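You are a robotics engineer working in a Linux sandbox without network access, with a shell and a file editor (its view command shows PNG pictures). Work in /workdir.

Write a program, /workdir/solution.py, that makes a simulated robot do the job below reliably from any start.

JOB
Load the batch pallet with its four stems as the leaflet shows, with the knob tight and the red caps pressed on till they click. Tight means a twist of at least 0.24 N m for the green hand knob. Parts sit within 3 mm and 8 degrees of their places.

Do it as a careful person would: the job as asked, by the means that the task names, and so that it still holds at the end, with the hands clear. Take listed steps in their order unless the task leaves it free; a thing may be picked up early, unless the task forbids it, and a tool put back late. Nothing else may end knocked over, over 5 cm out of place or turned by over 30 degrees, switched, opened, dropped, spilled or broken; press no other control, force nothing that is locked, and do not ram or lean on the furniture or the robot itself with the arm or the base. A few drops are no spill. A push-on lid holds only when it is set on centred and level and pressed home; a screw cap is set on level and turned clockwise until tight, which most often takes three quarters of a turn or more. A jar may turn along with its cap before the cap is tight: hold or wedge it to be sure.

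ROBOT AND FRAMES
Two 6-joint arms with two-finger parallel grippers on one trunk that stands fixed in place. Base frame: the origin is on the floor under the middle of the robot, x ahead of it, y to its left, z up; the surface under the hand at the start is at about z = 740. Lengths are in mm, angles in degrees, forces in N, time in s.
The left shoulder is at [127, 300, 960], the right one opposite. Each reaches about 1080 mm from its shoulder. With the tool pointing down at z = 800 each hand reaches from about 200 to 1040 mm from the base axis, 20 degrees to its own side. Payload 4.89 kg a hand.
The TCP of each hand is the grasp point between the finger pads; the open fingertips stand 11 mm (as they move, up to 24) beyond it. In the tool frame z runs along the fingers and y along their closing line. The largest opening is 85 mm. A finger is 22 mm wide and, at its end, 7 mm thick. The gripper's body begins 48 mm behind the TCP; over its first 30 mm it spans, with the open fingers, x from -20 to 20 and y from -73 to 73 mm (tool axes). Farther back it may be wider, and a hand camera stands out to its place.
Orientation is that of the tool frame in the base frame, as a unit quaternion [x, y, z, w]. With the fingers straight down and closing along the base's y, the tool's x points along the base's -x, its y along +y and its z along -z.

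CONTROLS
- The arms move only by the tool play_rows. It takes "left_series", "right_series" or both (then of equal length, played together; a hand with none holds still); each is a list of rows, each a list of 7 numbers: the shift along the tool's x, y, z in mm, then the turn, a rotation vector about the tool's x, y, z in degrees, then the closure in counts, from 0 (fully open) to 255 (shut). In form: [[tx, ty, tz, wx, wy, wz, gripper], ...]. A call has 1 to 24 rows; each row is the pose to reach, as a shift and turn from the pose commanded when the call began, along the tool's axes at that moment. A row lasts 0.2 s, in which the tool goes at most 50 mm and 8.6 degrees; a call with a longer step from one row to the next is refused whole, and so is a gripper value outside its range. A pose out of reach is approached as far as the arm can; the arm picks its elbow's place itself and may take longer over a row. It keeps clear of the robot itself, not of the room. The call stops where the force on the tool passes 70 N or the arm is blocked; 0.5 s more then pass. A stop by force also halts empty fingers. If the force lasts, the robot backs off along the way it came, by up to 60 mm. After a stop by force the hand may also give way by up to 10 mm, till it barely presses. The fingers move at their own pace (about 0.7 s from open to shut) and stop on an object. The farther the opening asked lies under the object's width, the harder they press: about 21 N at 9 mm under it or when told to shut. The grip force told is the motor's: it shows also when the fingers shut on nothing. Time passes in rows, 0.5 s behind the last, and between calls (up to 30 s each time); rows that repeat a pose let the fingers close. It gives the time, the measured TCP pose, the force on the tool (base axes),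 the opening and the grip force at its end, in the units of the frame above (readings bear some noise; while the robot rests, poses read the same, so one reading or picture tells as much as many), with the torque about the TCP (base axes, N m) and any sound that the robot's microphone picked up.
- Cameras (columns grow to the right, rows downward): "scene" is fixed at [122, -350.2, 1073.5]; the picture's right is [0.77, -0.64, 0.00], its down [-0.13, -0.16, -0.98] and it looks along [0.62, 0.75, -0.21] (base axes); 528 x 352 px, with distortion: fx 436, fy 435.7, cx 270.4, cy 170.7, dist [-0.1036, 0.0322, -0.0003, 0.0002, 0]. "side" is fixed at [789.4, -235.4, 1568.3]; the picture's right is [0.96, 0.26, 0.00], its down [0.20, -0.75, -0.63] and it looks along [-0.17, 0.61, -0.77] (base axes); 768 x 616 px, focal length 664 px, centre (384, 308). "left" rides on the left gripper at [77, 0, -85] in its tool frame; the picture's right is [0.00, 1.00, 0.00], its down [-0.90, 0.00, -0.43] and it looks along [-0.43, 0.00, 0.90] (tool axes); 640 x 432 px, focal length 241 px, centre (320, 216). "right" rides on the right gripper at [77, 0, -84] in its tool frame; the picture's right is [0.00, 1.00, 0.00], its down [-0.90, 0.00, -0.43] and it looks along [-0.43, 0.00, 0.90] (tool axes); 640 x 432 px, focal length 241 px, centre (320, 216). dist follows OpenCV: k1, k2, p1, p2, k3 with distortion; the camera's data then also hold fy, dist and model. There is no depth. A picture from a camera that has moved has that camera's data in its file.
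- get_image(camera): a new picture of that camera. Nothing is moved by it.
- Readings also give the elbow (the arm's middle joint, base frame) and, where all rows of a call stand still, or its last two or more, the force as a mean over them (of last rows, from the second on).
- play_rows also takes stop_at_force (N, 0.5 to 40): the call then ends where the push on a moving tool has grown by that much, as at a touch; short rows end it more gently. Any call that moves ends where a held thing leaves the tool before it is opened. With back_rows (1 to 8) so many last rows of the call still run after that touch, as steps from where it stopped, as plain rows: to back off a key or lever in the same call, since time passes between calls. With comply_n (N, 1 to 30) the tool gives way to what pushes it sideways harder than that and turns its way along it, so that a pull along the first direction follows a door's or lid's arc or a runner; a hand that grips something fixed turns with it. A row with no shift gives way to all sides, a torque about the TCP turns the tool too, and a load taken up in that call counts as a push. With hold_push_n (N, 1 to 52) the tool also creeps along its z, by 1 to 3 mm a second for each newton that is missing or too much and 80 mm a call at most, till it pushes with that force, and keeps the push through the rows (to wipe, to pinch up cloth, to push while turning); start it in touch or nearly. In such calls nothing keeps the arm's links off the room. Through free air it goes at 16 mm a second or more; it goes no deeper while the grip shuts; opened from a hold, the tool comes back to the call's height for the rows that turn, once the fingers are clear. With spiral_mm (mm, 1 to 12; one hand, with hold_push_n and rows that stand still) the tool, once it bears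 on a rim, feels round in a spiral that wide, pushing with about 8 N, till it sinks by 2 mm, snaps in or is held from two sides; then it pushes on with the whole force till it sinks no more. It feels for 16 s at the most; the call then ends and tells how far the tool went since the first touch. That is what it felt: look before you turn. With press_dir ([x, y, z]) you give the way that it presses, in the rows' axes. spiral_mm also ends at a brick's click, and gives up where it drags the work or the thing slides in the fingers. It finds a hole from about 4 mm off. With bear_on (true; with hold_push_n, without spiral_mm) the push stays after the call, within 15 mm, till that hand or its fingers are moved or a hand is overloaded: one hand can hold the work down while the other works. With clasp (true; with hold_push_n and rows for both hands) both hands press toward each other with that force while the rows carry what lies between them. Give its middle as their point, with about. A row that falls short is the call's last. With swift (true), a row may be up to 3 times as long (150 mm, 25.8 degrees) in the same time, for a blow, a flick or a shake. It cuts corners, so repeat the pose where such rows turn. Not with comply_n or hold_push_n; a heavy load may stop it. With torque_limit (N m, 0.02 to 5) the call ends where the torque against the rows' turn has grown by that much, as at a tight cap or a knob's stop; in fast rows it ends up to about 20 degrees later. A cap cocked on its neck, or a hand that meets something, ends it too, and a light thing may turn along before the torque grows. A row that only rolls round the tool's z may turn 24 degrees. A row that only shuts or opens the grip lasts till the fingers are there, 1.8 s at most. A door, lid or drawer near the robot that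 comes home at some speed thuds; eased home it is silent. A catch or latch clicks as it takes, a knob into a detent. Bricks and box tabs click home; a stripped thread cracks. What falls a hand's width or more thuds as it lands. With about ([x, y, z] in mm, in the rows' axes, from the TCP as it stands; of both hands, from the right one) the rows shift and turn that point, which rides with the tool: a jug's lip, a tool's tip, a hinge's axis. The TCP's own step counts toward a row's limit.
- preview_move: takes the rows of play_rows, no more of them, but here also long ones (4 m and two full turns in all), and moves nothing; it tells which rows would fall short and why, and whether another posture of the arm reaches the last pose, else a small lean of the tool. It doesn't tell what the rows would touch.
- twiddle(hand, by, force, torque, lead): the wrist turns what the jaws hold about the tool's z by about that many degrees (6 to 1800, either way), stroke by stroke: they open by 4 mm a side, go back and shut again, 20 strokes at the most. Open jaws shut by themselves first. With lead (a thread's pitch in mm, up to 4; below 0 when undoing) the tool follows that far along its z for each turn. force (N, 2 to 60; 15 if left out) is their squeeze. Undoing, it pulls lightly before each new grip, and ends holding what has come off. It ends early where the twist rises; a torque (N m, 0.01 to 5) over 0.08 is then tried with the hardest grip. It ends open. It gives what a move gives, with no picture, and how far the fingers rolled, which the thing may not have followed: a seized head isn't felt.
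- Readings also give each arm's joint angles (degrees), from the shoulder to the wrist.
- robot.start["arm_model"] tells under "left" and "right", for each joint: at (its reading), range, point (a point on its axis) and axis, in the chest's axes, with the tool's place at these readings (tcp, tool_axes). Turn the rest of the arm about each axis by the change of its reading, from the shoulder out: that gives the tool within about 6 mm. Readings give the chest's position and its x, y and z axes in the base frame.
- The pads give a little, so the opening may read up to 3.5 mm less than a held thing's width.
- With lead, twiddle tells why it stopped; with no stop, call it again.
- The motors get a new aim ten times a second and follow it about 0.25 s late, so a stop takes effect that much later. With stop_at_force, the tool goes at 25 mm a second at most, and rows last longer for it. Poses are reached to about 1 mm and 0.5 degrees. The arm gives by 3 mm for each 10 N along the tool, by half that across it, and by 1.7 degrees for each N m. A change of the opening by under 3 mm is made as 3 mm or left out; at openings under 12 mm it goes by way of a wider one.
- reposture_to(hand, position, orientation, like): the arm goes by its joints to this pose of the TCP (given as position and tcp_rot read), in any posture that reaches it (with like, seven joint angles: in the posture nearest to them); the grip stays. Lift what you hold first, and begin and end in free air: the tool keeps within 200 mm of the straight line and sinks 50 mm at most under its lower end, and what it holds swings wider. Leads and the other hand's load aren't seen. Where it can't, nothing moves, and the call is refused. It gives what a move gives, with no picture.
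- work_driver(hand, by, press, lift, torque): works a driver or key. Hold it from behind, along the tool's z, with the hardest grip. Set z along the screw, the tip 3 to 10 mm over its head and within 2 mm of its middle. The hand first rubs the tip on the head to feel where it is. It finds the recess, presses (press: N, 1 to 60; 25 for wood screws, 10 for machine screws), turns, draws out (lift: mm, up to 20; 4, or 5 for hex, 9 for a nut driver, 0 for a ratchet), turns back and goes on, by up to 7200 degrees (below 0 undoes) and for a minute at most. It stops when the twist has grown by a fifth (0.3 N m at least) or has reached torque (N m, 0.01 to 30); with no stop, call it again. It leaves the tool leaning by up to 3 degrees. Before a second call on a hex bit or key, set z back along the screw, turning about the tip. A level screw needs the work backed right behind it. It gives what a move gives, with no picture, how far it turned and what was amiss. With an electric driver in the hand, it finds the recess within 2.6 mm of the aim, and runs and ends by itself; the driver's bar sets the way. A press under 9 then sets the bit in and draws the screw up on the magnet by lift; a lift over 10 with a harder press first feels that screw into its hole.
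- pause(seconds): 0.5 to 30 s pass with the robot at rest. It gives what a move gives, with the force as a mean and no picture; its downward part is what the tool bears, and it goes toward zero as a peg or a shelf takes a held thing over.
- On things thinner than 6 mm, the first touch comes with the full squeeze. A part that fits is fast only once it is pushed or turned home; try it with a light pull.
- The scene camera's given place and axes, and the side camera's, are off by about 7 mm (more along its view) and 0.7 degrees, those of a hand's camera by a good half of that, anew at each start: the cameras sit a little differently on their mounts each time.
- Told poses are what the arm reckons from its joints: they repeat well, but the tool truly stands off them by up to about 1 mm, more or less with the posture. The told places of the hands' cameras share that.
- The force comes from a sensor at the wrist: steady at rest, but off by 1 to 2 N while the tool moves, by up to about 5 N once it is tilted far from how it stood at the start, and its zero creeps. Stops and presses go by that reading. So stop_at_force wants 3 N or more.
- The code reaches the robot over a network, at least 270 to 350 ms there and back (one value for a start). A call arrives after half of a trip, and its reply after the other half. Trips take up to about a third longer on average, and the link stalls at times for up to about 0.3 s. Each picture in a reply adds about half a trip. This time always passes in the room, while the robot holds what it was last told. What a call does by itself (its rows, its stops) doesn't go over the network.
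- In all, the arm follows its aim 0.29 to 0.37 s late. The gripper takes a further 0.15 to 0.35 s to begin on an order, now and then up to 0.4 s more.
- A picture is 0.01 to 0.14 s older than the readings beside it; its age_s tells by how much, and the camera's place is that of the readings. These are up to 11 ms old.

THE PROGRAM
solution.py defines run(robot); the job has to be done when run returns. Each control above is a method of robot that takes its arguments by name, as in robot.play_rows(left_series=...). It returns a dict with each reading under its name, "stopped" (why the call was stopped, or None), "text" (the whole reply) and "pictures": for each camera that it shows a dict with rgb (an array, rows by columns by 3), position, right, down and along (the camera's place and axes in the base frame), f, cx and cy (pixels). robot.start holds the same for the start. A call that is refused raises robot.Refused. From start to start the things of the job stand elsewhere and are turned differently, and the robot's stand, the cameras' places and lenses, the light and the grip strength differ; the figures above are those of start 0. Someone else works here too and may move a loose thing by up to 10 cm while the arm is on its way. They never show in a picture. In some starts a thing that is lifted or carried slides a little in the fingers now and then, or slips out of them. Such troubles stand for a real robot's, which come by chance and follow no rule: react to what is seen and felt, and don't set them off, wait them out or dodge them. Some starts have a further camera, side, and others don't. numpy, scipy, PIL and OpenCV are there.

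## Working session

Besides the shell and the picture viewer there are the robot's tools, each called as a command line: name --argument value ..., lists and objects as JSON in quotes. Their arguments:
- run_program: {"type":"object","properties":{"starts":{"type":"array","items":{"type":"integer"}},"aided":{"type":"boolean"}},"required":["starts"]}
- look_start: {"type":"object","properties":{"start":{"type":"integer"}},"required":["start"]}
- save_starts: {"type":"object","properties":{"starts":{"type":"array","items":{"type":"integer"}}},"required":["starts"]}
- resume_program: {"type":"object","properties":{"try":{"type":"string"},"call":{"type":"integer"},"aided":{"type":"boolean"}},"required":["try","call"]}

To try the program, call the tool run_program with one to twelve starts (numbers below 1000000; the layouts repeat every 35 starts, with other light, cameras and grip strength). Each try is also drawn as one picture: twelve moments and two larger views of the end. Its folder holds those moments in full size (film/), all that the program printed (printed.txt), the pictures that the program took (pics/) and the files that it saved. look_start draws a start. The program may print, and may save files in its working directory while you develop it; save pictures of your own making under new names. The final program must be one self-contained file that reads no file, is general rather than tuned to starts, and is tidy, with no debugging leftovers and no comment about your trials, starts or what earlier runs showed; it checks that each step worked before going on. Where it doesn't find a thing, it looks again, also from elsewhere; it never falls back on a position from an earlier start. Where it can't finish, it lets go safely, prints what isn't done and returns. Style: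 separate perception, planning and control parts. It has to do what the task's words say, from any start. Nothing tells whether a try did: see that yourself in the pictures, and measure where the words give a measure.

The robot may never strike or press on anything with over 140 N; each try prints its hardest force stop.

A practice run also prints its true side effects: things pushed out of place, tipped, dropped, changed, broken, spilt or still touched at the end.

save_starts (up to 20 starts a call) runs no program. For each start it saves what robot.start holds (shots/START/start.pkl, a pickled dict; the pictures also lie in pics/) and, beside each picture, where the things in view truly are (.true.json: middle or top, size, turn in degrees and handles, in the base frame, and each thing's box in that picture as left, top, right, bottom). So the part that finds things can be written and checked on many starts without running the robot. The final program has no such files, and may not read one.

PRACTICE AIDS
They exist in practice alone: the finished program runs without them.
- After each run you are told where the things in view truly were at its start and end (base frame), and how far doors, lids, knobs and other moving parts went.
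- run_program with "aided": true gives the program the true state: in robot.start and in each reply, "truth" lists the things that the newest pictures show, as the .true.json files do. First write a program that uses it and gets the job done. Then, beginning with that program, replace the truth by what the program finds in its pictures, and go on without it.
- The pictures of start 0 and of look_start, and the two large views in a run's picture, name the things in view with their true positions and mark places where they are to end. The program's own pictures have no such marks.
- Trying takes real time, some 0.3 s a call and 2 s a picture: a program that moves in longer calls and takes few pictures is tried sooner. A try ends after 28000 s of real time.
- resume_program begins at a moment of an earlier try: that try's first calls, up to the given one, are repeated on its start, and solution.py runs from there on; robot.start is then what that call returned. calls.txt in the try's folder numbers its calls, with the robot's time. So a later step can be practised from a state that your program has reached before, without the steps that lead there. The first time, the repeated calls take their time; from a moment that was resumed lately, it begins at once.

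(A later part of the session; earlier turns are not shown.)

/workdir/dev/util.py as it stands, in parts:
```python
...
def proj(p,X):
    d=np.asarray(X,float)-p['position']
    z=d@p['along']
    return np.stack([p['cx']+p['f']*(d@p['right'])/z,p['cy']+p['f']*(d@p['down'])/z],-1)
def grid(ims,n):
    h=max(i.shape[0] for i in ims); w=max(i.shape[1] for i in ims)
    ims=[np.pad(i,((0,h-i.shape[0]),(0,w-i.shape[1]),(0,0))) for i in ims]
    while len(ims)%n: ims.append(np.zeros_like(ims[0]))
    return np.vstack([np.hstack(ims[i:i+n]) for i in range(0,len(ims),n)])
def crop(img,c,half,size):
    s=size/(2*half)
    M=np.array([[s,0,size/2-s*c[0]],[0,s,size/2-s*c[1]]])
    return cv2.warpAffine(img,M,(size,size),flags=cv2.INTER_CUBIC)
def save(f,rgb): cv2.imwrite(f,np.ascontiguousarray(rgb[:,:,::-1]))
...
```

```bash
mkdir -p /workdir/src; cd /workdir; cat > src/a_base.py <<'E'
"""Load the batch pallet as its leaflet shows.

The left hand does the work and finds everything with its own camera. Lengths are in mm, angles
in degrees and forces in N. A pose is a 4 x 4 matrix, in the robot's base frame unless said
otherwise. The file has five parts: geometry, perception, planning, control and the job itself.
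"""
from dataclasses import dataclass, field
from itertools import product

import cv2
import numpy as np
from scipy.spatial.transform import Rotation

# =================================================================================================
# Geometry: poses, and the shapes of the parts and of the hand
# =================================================================================================

TABLE_Z = 740.0
UP = np.array([0.0, 0.0, 1.0])


def shift(x=0.0, y=0.0, z=0.0):
    pose = np.eye(4)
    pose[:3, 3] = x, y, z
    return pose


def turn(x=0.0, y=0.0, z=0.0):
    """The pose that turns by a rotation vector."""
    pose = np.eye(4)
    pose[:3, :3] = cv2.Rodrigues(np.radians([x, y, z]))[0]
    return pose


def inverse(pose):
    result = np.eye(4)
    result[:3, :3] = pose[:3, :3].T
    result[:3, 3] = -pose[:3, :3].T @ pose[:3, 3]
    return result


def apply(pose, points):
    return np.asarray(points, float) @ pose[:3, :3].T + pose[:3, 3]


def as_step(pose):
    """A pose as six numbers: its shift and its rotation vector."""
    return np.r_[pose[:3, 3], Rotation.from_matrix(pose[:3, :3]).as_rotvec(degrees=True)]


def from_step(step):
    return shift(*step[:3]) @ turn(*step[3:])


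def placed(x, y, z, yaw=0.0):
    return shift(x, y, z) @ turn(z=yaw)


def bearing(vector):
    return np.degrees(np.arctan2(vector[1], vector[0]))


def heading(angle):
    return np.array([np.cos(np.radians(angle)), np.sin(np.radians(angle)), 0.0])


def wrapped(angle, period=360.0):
    return (angle + period / 2) % period - period / 2


def tilt_of(pose):
    return np.degrees(np.arccos(np.clip(pose[2, 2], -1, 1)))


def apart(a, b):
    """The level distance between two points."""
    return float(np.hypot(a[0] - b[0], a[1] - b[1]))


def segment(a, b, spacing, trim=0.0):
    """Points along a straight edge, and their tangents."""
    a, b = np.asarray(a, float), np.asarray(b, float)
    length = np.linalg.norm(b - a)
    count = max(1, round((length - 2 * trim) / spacing))
    along = trim + (np.arange(count) + 0.5) / count * (length - 2 * trim)
    tangent = (b - a) / length
    return a + along[:, None] * tangent, np.tile(tangent, (count, 1))


def ring(radius, z, spacing):
    """Points round a level circle, and their tangents."""
    count = max(12, round(2 * np.pi * radius / spacing))
    angle = np.arange(count) * 2 * np.pi / count
    cos, sin, zero = np.cos(angle), np.sin(angle), np.zeros(count)
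    return np.c_[radius * cos, radius * sin, zero + z], np.c_[-sin, cos, zero]


class Block:
    """A box on its own z axis. A hollow one is cut out of the solids and shows only its mouth."""

    def __init__(self, length, width, bottom, top, pose=np.eye(4), hollow=False):
        self.half = np.array([length, width]) / 2
        self.bottom, self.top, self.pose, self.hollow = bottom, top, pose, hollow

    def depth(self, points):
        x, y, z = np.moveaxis(points, -1, 0)
        return np.minimum(np.minimum(self.half[0] - abs(x), self.half[1] - abs(y)),
                          np.minimum(z - self.bottom, np.inf if self.hollow else self.top - z))

    def edges(self, eye, spacing):
        corners = self.half * [(1, 1), (-1, 1), (-1, -1), (1, -1)]
        for a, b in zip(corners, np.roll(corners, 1, axis=0)):
            yield segment((*a, self.top), (*b, self.top), spacing, 1.0)
            if not self.hollow:
                yield segment((*a, self.bottom), (*b, self.bottom), spacing, 1.0)
                yield segment((*a, self.bottom), (*a, self.top), spacing, 1.0)


class Lathe:
    """A turned body, given by (radius, z) pairs from the bottom up; rims are its sharp rings."""

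    def __init__(self, profile, rims=None, pose=np.eye(4), hollow=False):
        self.profile = np.array(profile, float)
        self.rims = range(len(profile)) if rims is None else rims
        self.pose, self.hollow = pose, hollow

    def depth(self, points):
        x, y, z = np.moveaxis(points, -1, 0)
        radii, heights = self.profile.T
        return np.minimum(np.interp(z, heights, radii) - np.hypot(x, y),
                          np.minimum(z - heights[0], np.inf if self.hollow else heights[-1] - z))

    def edges(self, eye, spacing):
        if self.hollow:
            yield ring(*self.profile[-1], spacing)
            return
        for index in self.rims:
            yield ring(*self.profile[index], spacing)
        reach, side = max(np.hypot(*eye[:2]), 1e-6), bearing(eye)
        for (r0, z0), (r1, z1) in zip(self.profile, self.profile[1:]):
            grazing = (r0 + (r1 - r0) * (eye[2] - z0) / (z1 - z0)) / reach
            if abs(grazing) < 0.95 and z1 - z0 > 2.5:
                for sign in (1, -1):
                    out = heading(side + sign * np.degrees(np.arccos(grazing)))
                    yield segment(r0 * out + z0 * UP, r1 * out + z1 * UP, spacing, 0.3)


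class Shape:
    """A part's body. Its frame has the origin in the middle of its underside and z upward."""

    RAY = np.r_[np.arange(0.5, 6, 0.75), np.arange(6, 30, 2.0), np.arange(30, 100, 4.0)]

    def __init__(self, *pieces):
        self.pieces = pieces

    def depth(self, points):
        """How deep the points lie in the body; below zero outside."""
        solid = np.full(points.shape[:-1], -np.inf)
        for piece in self.pieces:
            depth = piece.depth(apply(inverse(piece.pose), points))
            solid = np.minimum(solid, -depth) if piece.hollow else np.maximum(solid, depth)
        return solid

    def blocks(self, points, toward, slack=0.12):
        """Tells which of the rays from the points run through the body."""
        rays = points[:, None] + self.RAY[:, None] * toward[:, None]
        return self.depth(rays).max(axis=1) > slack

    def edges(self, eye, spacing):
        """The edge points that can be seen from the eye, and their tangents."""
        points, tangents = [], []
        for piece in self.pieces:
            for spots, ways in piece.edges(apply(inverse(piece.pose), eye), spacing):
                points.append(apply(piece.pose, spots))
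                tangents.append(ways @ piece.pose[:3, :3].T)
        points, tangents = np.vstack(points), np.vstack(tangents)
        toward = eye - points
        seen = ~self.blocks(points, toward / np.linalg.norm(toward, axis=1)[:, None])
        return points[seen], tangents[seen]
E
cat > dev/eng0.py <<'E'
exec(open('/workdir/src/a_base.py').read())
import sys; sys.path.insert(0,'/workdir/dev')
from util import *
class View:
    def __init__(s,pic):
        s.rgb=pic['rgb']; s.f=pic['f']; s.c=np.array([pic['cx'],pic['cy']])-.5
        s.told=np.eye(4); s.told[:3,:3]=Rotation.from_matrix(np.c_[pic['right'],pic['down'],pic['along']]).as_matrix(); s.told[:3,3]=pic['position']
        a=s.rgb.astype(np.float32)+12
        l=np.log(a); m=np.sqrt(a.mean(-1)/140)*2
        s.feat=cv2.GaussianBlur(np.dstack([m,(l[...,0]-l[...,1])*1.5,(l[...,2]-(l[...,0]+l[...,1])/2)*1.5]),(0,0),0.6)
    def project(s,P,corr):
        q=apply(inverse(s.told@corr),P); return s.c+s.f*q[...,:2]/q[...,2:]
def search(v,uv,n,r):
    t=np.arange(-r-1,r+1.01,.25); tt=np.c_[-n[:,1],n[:,0]]
    prof=0
    for k in (-1,0,1):
        q=(uv[:,None]+t[:,None]*n[:,None]+k*.8*tt[:,None]).astype(np.float32)
        prof=prof+cv2.remap(v.feat,q[...,0],q[...,1],cv2.INTER_CUBIC)/3
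    g=np.linalg.norm(prof[:,4:]-prof[:,:-4],axis=-1); t=t[2:-2]
    pk=(g[:,1:-1]>=g[:,:-2])&(g[:,1:-1]>g[:,2:])
    sc=pk*g[:,1:-1]*np.exp(-(t[1:-1]/r)**2*1.5); i=sc.argmax(1)+1; a=np.arange(len(uv))
    g0,g1,g2=g[a,i-1],g[a,i],g[a,i+1]
    d=t[i]+.25*np.clip((g0-g2)/(2*(g0-2*g1+g2)-1e-9),-1,1)
    return d,np.where(sc.max(1)>0,g1,0)
def alledges(shape,eye,sp):
    P=[];T=[]
    for piece in shape.pieces:
        for a,b in piece.edges(apply(inverse(piece.pose),eye),sp):
            P.append(apply(piece.pose,a)); T.append(b@piece.pose[:3,:3].T)
    return np.vstack(P),np.vstack(T)
def fitdims(build,par,free,views,ranges=(6,5,4,3,2,2,1.5,1.5,1.5),sp=1.5,prior={}):
    par=dict(par)
    def state(par):
        return build(par),placed(par['x'],par['y'],par['z'],par['yaw']),from_step([par['c%d'%i] for i in range(6)])
    for r in ranges:
        sh,pose,corr=state(par); J=[];D=[];W=[]
        st=[state({**par,k:par[k]+1e-3}) for k in free]
        for v in views:
            eye=apply(inverse(pose),(v.told@corr)[:3,3]); P,T=alledges(sh,eye,sp)
            to=eye-P; vis=~sh.blocks(P,to/np.linalg.norm(to,axis=1)[:,None])
            uv=v.project(apply(pose,P),corr); t=v.project(apply(pose,P+.1*T),corr)-uv; t/=np.linalg.norm(t,axis=1)[:,None]; n=np.c_[-t[:,1],t[:,0]]
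            vis&=(uv[:,1]<258)|(abs(uv[:,0]-320)<75)
            d,g=search(v,uv,n,r)
            Jv=[]
            for s2,p2,c2 in st:
                P2,_=alledges(s2,eye,sp)
                Jv.append(((v.project(apply(p2,P2),c2)-uv)*n).sum(1)/1e-3 if len(P2)==len(P) else np.zeros(len(P)))
            J.append(np.array(Jv).T[vis]);D.append(d[vis]);W.append((np.clip(g/.1,0,1)**2)[vis])
        J=np.vstack(J);D=np.concatenate(D);W=np.concatenate(W); x=np.zeros(len(free))
        for _ in range(5):
            w=W/(1+((D-J@x)/(r/4))**2); A=J.T@(J*w[:,None])+np.eye(len(free))*.3; x=np.linalg.solve(A,J.T@(w*D))
        for k,dx in zip(free,x): par[k]+=dx
    print({k:round(float(par[k]),2) for k in free},'med res %.2f'%np.median(abs(D)[W>.5]),'sup %.2f'%((abs(D)<.7)&(W>.3)).mean())
    return par
def overlay(build,par,v,size=300,sp=1.5):
    sh=build(par);pose=placed(par['x'],par['y'],par['z'],par['yaw']);corr=from_step([par['c%d'%i] for i in range(6)])
    P,T=sh.edges(apply(inverse(pose),(v.told@corr)[:3,3]),sp); uv=v.project(apply(pose,P),corr)
    c=(uv.max(0)+uv.min(0))/2; half=(uv.max(0)-uv.min(0)).max()/2*1.15
    im=crop(v.rgb,c,half,size).copy()
    for q in (uv-c)*size/2/half+size/2: cv2.circle(im,(int(q[0]*16),int(q[1]*16)),14,(0,255,255),-1,cv2.LINE_AA,4)
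    return im
E
cat > dev/dims1.py <<'E'
exec(open('/workdir/dev/eng0.py').read())
S=pickle.load(open('runs/004_start0/shots.pkl','rb'))
V=lambda tag:[View(s['pic']) for s in S if s['tag']==tag]
def pallet(p):
    return Shape(Lathe([(p['R'],0),(p['R'],p['H'])],[1]),
      *[Block(p['L'],p['W'],p['H']-8,p['H'],turn(z=90*k)@shift(p['r']),True) for k in range(4)],
      Lathe([(p['hr'],5),(p['hr'],p['H'])],None,turn(z=p['ha'])@shift(p['hd']),True),Lathe([(p['pr'],p['H']),(p['pr'],p['ph'])],[1]))
par=dict(x=765,y=433,z=740,yaw=-21,R=84.5,H=20,L=41,W=25,r=54.5,hr=4,ha=-45,hd=69,pr=4,ph=79,**{'c%d'%i:0 for i in range(6)})
vs=V('pallet'); C=['c%d'%i for i in range(6)]
par=fitdims(pallet,par,['x','y','yaw']+C,vs,(10,10,8,6,5,4,3,2))
par=fitdims(pallet,par,['x','y','yaw','R','H','L','W','r','hr','ha','hd','pr','ph']+C,vs,(4,3,3,2,2,2,1.5,1.5,1.5,1.5))
save('dev/a.png',grid([overlay(pallet,par,vs[i],500,3) for i in (0,2,5,8)],2))
pickle.dump(par,open('dev/par0.pkl','wb'))
E
python3 dev/dims1.py
```

```text
{'x': 764.87, 'y': 434.06, 'yaw': -20.49, 'c0': -1.54, 'c1': -2.42, 'c2': 5.33, 'c3': 0.04, 'c4': 0.21, 'c5': -0.7} med res 0.27 sup 0.74
{'x': 764.86, 'y': 434.01, 'yaw': -20.83, 'R': 84.89, 'H': 23.24, 'L': 40.35, 'W': 24.39, 'r': 54.87, 'hr': 3.8, 'ha': -44.97, 'hd': 67.91, 'pr': 3.81, 'ph': 79.38, 'c0': -1.32, 'c1': -0.43, 'c2': 1.57, 'c3': 0.17, 'c4': 0.11, 'c5': -0.38} med res 0.15 sup 0.91
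```

View /workdir/dev/a.png

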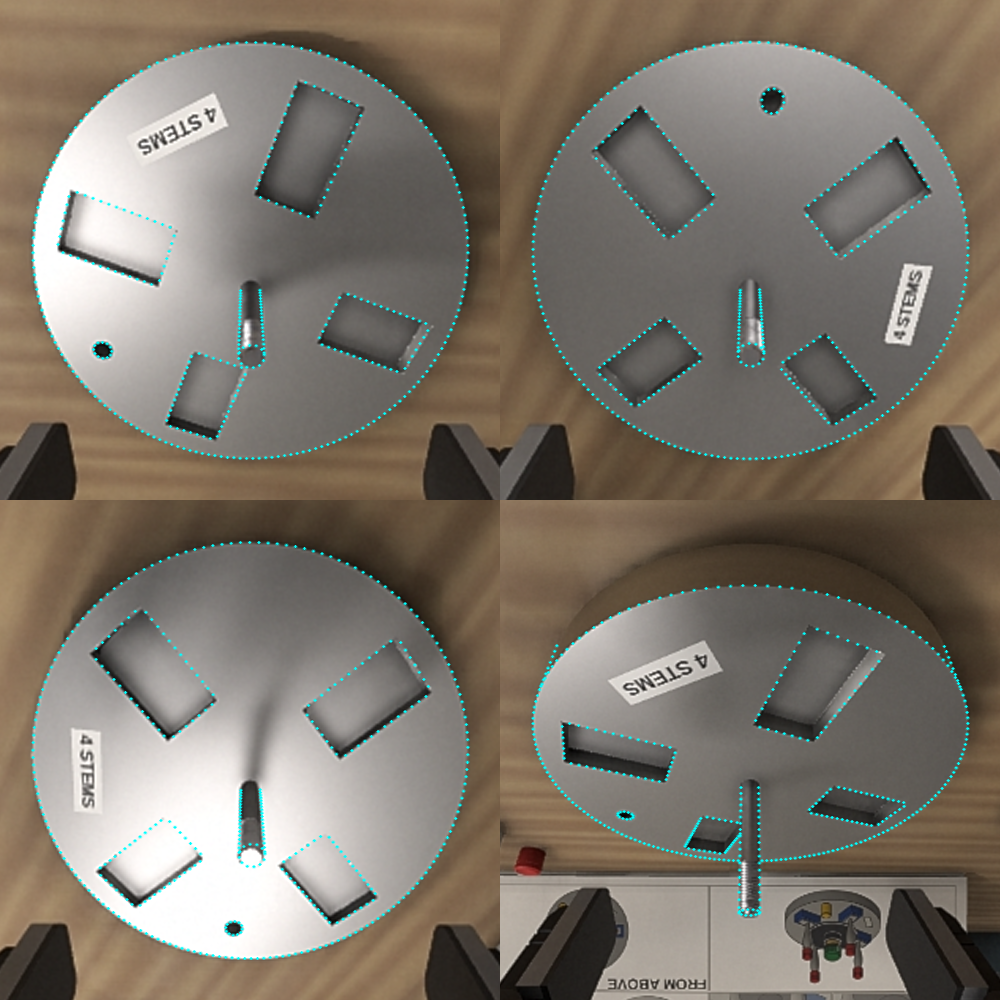

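```bash
cd /workdir; cat > dev/dims2.py <<'E'
exec(open('/workdir/dev/eng0.py').read())
S=pickle.load(open('runs/004_start0/shots.pkl','rb'))
V=lambda tag:[View(s['pic']) for s in S if s['tag']==tag]
p0=pickle.load(open('dev/par0.pkl','rb')); C={k:v for k,v in p0.items() if k[0]=='c'}
ims=[]
def go(tag,build,xy,yaw,dims,free=None,show=(0,3)):
    vs=V(tag); par=dict(x=xy[0],y=xy[1]+1,z=740,yaw=yaw or 0,**dims,**C)
    pose=['x','y']+(['yaw'] if yaw is not None else [])
    print(tag)
    par=fitdims(build,par,pose,vs,(6,5,4,3,2),sp=1)
    par=fitdims(build,par,pose+list(free or dims),vs,(5,4,3,3,2,2,2,1.5,1.5,1.5),sp=1)
    for i in show: ims.append(overlay(build,par,vs[i],380,2))
go('nest',lambda p:Shape(Block(p['L'],p['W'],0,p['H']),Block(p['l'],p['w'],10,p['H'],hollow=True)),(691,643),128,dict(L=40,W=24,H=22,l=30.6,w=15.6))
go('disc',lambda p:Shape(Lathe([(p['R'],0),(p['R'],p['h'])]),Lathe([(p['r'],p['h']),(p['r'],p['H'])],[1]),Lathe([(p['b'],0),(p['b'],p['H'])],hollow=True)),(812,628),None,dict(R=44,h=4,r=15,H=20,b=4.5),show=(2,3))
go('washer',lambda p:Shape(Lathe([(p['R'],0),(p['R'],p['H'])]),Lathe([(p['b'],0),(p['b'],p['H'])],hollow=True)),(598,463),None,dict(R=12,H=8,b=4.5))
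go('cap',lambda p:Shape(Lathe([(p['R'],0),(p['R'],p['h']),(p['r'],p['H'])])),(523,463),None,dict(R=8.5,h=15.5,r=7,H=17))
go('peg',lambda p:Shape(Lathe([(p['r'],0),(p['r'],p['h'])],[0]),Lathe([(p['R'],p['h']),(p['R'],p['H'])])),(605,247),None,dict(R=9,h=12,r=3.7,H=36))
go('knob',lambda p:Shape(Lathe([(p['R'],p['g']),(p['R'],p['h']),(p['r'],p['H'])])),(622,660),None,dict(R=15,g=5,h=19,r=13,H=22),show=(1,2))
def stem(p):
    return Shape(Block(p['L'],p['W'],0,p['h']),Lathe([(p['r0'],p['h']),(p['r1'],25),(p['r2'],35),(p['r3'],45),(p['r4'],53),(p['r5'],60),(p['r6'],68)],[]),Lathe([(p['t0'],68),(p['t1'],p['H'])]))
go('stem',stem,(687,187),54,dict(L=30,W=15,h=12,r0=4,r1=5,r2=6.5,r3=7.5,r4=7.5,r5=6.5,r6=5,t0=6,t1=6,H=80),show=(0,1,2,3))
save('dev/a.png',grid(ims,4))
E
python3 dev/dims2.py
```

```text
nest
{'x': 691.35, 'y': 644.43, 'yaw': 127.88} med res 0.68 sup 0.51
{'x': 690.94, 'y': 644.37, 'yaw': 127.91, 'L': 39.7, 'W': 23.34, 'H': 22.67, 'l': 30.67, 'w': 14.5} med res 0.36 sup 0.72
disc
{'x': 811.93, 'y': 628.74} med res 0.93 sup 0.33
{'x': 811.21, 'y': 628.85, 'R': 43.53, 'h': 7.26, 'r': 14.94, 'H': 21.06, 'b': 4.32} med res 0.19 sup 0.79
washer
{'x': 598.72, 'y': 463.45} med res 0.61 sup 0.55
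{'x': 598.18, 'y': 463.33, 'R': 11.79, 'H': 8.89, 'b': 4.38} med res 0.46 sup 0.63
cap
{'x': 523.49, 'y': 463.88} med res 0.90 sup 0.43
{'x': 522.77, 'y': 463.83, 'R': 8.37, 'h': 17.02, 'r': 8.5, 'H': 16.88} med res 0.28 sup 0.80
peg
{'x': 604.39, 'y': 247.4} med res 0.60 sup 0.51
{'x': 604.04, 'y': 247.31, 'R': 8.63, 'h': 17.17, 'r': 3.48, 'H': 36.18} med res 0.36 sup 0.75
knob
{'x': 623.63, 'y': 660.7} med res 0.86 sup 0.40
{'x': 623.39, 'y': 660.57, 'R': 15.78, 'g': 7.69, 'h': 19.73, 'r': 13.46, 'H': 23.56} med res 0.24 sup 0.84
stem
{'x': 687.11, 'y': 187.81, 'yaw': 53.96} med res 0.79 sup 0.38
{'x': 686.42, 'y': 187.87, 'yaw': 54.2, 'L': 29.28, 'W': 13.22, 'h': 13.94, 'r0': 3.04, 'r1': 3.76, 'r2': 5.51, 'r3': 7.14, 'r4': 7.62, 'r5': 6.7, 'r6': 4.65, 't0': 5.87, 't1': 5.45, 'H': 80.27} med res 0.22 sup 0.78
```

View /workdir/dev/a.png

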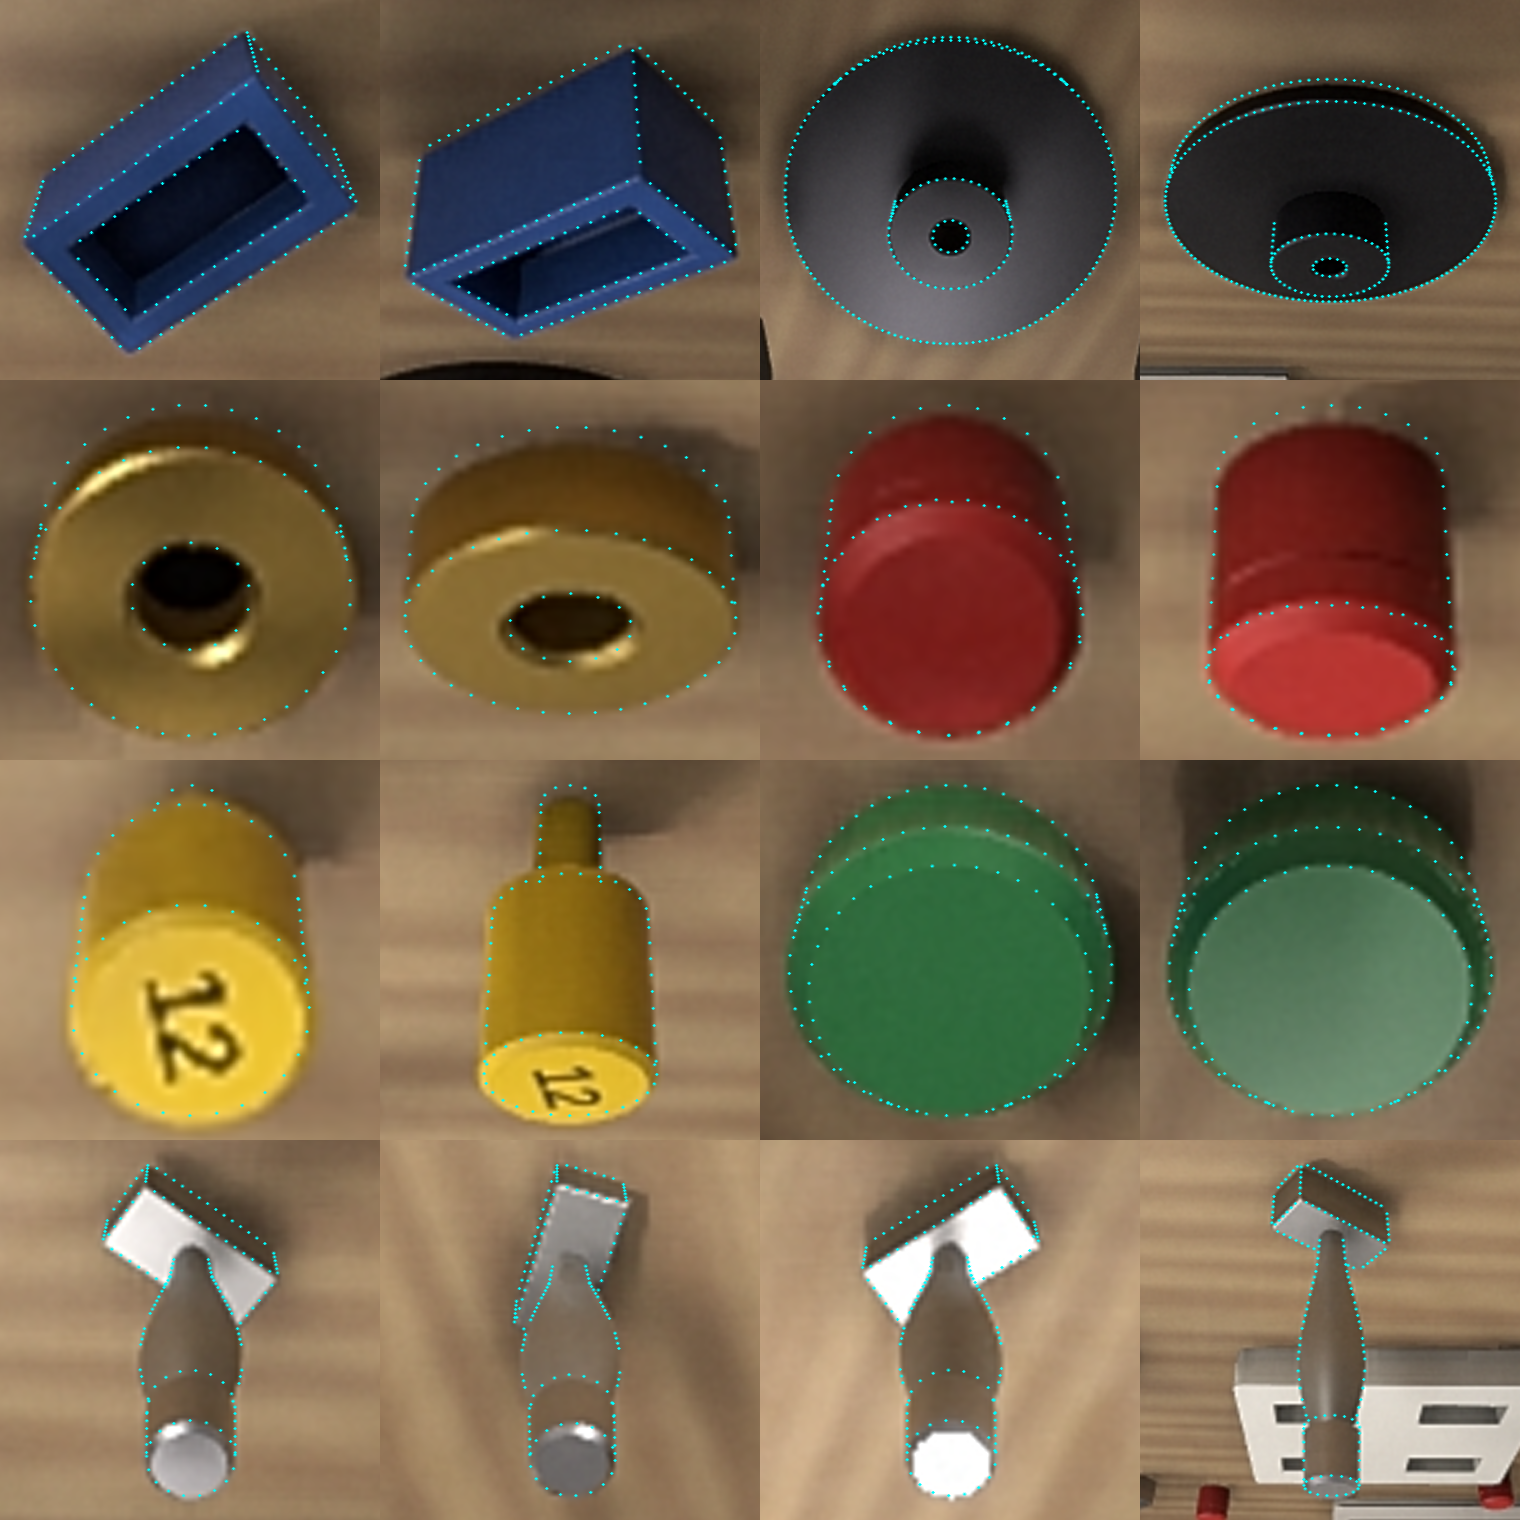

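```bash
cd /workdir; cat > dev/dims3.py <<'E'
exec(open('/workdir/dev/eng0.py').read())
G=float(sys.argv[1])
class View(View):
    def __init__(s,pic):
        super().__init__(pic)
        a=(s.rgb.astype(np.float32)/140)**G/G
        s.feat=cv2.GaussianBlur(np.dstack([a.mean(-1),(a[...,0]-a[...,1])*1.5,(a[...,2]-(a[...,0]+a[...,1])/2)*1.5]),(0,0),0.5)
S=pickle.load(open('runs/004_start0/shots.pkl','rb'))
V=lambda tag:[View(s['pic']) for s in S if s['tag']==tag]
def pallet(p):
    return Shape(Lathe([(p['R'],0),(p['R'],p['H'])],[1]),
      *[Block(p['L'],p['W'],p['H']-8,p['H'],turn(z=90*k)@shift(p['r']),True) for k in range(4)],
      Lathe([(p['hr'],5),(p['hr'],p['H'])],None,turn(z=p['ha'])@shift(p['hd']),True),Lathe([(p['pr'],p['H']),(p['pr'],p['ph'])],[1]))
par=pickle.load(open('dev/par0.pkl','rb')); par.update(H=22,z=741,ph=79); Cn=['c%d'%i for i in range(6)]
par=fitdims(pallet,par,['x','y','yaw','R','z','L','W','r','hr','ha','hd','pr','ph']+Cn,V('pallet'),(3,3,2,2,2,1.5,1.5,1.5,1.5))
C={k:v for k,v in par.items() if k[0]=='c'}
def go(tag,build,xy,yaw,dims,free=None,show=(0,3)):
    vs=V(tag); par=dict(x=xy[0],y=xy[1]+1,z=741,yaw=yaw or 0,**dims,**C)
    pose=['x','y','z']+(['yaw'] if yaw is not None else [])
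    print(tag,end=' ')
    par=fitdims(build,par,pose+list(free or dims),vs,(5,4,3,3,2,2,2,1.5,1.5,1.5),sp=1)
go('nest',lambda p:Shape(Block(p['L'],p['W'],0,p['H']),Block(p['l'],p['w'],10,p['H'],hollow=True)),(691,643),128,dict(L=40,W=24,H=22,l=30.6,w=14.6))
go('disc',lambda p:Shape(Lathe([(p['R'],0),(p['R'],p['h'])]),Lathe([(p['r'],p['h']),(p['r'],p['H'])],[1]),Lathe([(p['b'],0),(p['b'],p['H'])],hollow=True)),(812,628),None,dict(R=44,h=4,r=15,H=20,b=4.5),show=(2,3))
go('washer',lambda p:Shape(Lathe([(p['R'],0),(p['R'],p['H'])]),Lathe([(p['b'],0),(p['b'],p['H'])],hollow=True)),(598,463),None,dict(R=12,H=8,b=4.5))
go('cap',lambda p:Shape(Lathe([(p['R'],0),(p['R'],p['h']),(p['r'],p['H'])])),(523,463),None,dict(R=8.5,h=15,r=7,H=17))
go('peg',lambda p:Shape(Lathe([(p['r'],0),(p['r'],p['h'])],[0]),Lathe([(p['R'],p['h']),(p['R'],p['H'])])),(604,247),None,dict(R=9,h=16,r=3.7,H=36))
go('knob',lambda p:Shape(Lathe([(p['R'],p['g']),(p['R'],p['h']),(p['r'],p['H'])])),(623,660),None,dict(R=16,g=6,h=19,r=13,H=22),show=(1,2))
def stem(p):
    return Shape(Block(p['L'],p['W'],0,p['h']),Lathe([(p['r0'],p['h']),(p['r1'],25),(p['r2'],35),(p['r3'],45),(p['r4'],53),(p['r5'],60),(p['r6'],p['g'])],[]),Lathe([(p['t0'],p['g']),(p['t1'],p['H'])]))
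go('stem',stem,(687,187),54,dict(L=30,W=14,h=12,r0=3,r1=4,r2=5.5,r3=7.2,r4=7.5,r5=6.5,r6=5,t0=6,t1=5.6,H=80,g=68),show=(0,1,2,3))
E
python3 dev/dims3.py 1; python3 dev/dims3.py 2.2
```

```text
{'x': 764.86, 'y': 434.0, 'yaw': -20.81, 'R': 84.82, 'z': 741.15, 'L': 40.39, 'W': 24.43, 'r': 54.87, 'hr': 3.95, 'ha': -44.99, 'hd': 67.89, 'pr': 3.82, 'ph': 78.06, 'c0': -1.34, 'c1': -0.63, 'c2': 1.7, 'c3': 0.13, 'c4': 0.12, 'c5': -0.4} med res 0.15 sup 0.93
nest {'x': 690.87, 'y': 644.28, 'z': 741.5, 'yaw': 128.14, 'L': 39.63, 'W': 23.61, 'H': 21.17, 'l': 30.74, 'w': 14.7} med res 0.25 sup 0.88
disc {'x': 811.22, 'y': 628.91, 'z': 741.9, 'R': 43.72, 'h': 5.0, 'r': 14.96, 'H': 19.0, 'b': 4.3} med res 0.15 sup 0.84
washer {'x': 598.2, 'y': 463.41, 'z': 741.49, 'R': 11.82, 'H': 7.33, 'b': 4.58} med res 0.34 sup 0.83
cap {'x': 522.76, 'y': 463.87, 'z': 741.84, 'R': 8.49, 'h': 14.92, 'r': 8.55, 'H': 14.9} med res 0.20 sup 0.96
peg {'x': 604.28, 'y': 247.28, 'z': 742.31, 'R': 8.92, 'h': 13.87, 'r': 3.73, 'H': 33.92} med res 0.23 sup 0.92
knob {'x': 623.41, 'y': 660.56, 'z': 741.15, 'R': 15.92, 'g': 6.44, 'h': 18.51, 'r': 13.49, 'H': 22.32} med res 0.20 sup 0.87
stem {'x': 686.44, 'y': 187.87, 'z': 741.26, 'yaw': 54.06, 'L': 29.34, 'W': 13.16, 'h': 12.6, 'r0': 3.05, 'r1': 3.97, 'r2': 5.84, 'r3': 7.33, 'r4': 7.54, 'r5': 6.41, 'r6': 4.41, 't0': 6.03, 't1': 4.72, 'H': 80.03, 'g': 68.08} med res 0.21 sup 0.82
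{'x': 764.85, 'y': 433.99, 'yaw': -20.74, 'R': 84.63, 'z': 741.1, 'L': 40.43, 'W': 24.48, 'r': 54.8, 'hr': 4.13, 'ha': -44.98, 'hd': 67.79, 'pr': 3.86, 'ph': 77.83, 'c0': -1.45, 'c1': -0.81, 'c2': 2.03, 'c3': 0.1, 'c4': 0.15, 'c5': -0.46} med res 0.15 sup 0.91
nest {'x': 690.9, 'y': 644.14, 'z': 741.25, 'yaw': 128.37, 'L': 39.26, 'W': 23.6, 'H': 21.29, 'l': 30.97, 'w': 14.93} med res 0.22 sup 0.78
disc {'x': 811.21, 'y': 628.93, 'z': 741.64, 'R': 43.7, 'h': 5.24, 'r': 14.83, 'H': 20.93, 'b': 4.55} med res 0.11 sup 0.51
washer {'x': 597.96, 'y': 463.32, 'z': 741.19, 'R': 11.56, 'H': 7.74, 'b': 4.94} med res 0.26 sup 0.64
cap {'x': 522.7, 'y': 463.87, 'z': 741.69, 'R': 8.53, 'h': 15.02, 'r': 6.95, 'H': 16.59} med res 0.23 sup 0.81
peg {'x': 604.29, 'y': 247.25, 'z': 742.86, 'R': 8.89, 'h': 13.05, 'r': 3.88, 'H': 33.12} med res 0.24 sup 0.85
knob {'x': 623.49, 'y': 660.49, 'z': 741.22, 'R': 16.01, 'g': 6.3, 'h': 18.28, 'r': 13.54, 'H': 22.18} med res 0.22 sup 0.64
stem {'x': 686.47, 'y': 187.79, 'z': 753.78, 'yaw': 53.77, 'L': 29.17, 'W': 12.97, 'h': 0.01, 'r0': 2.66, 'r1': 6.13, 'r2': 7.77, 'r3': 6.98, 'r4': 5.07, 'r5': 2.6, 'r6': 5.23, 't0': 6.08, 't1': 4.72, 'H': 67.2, 'g': 55.38} med res 0.23 sup 0.84
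```

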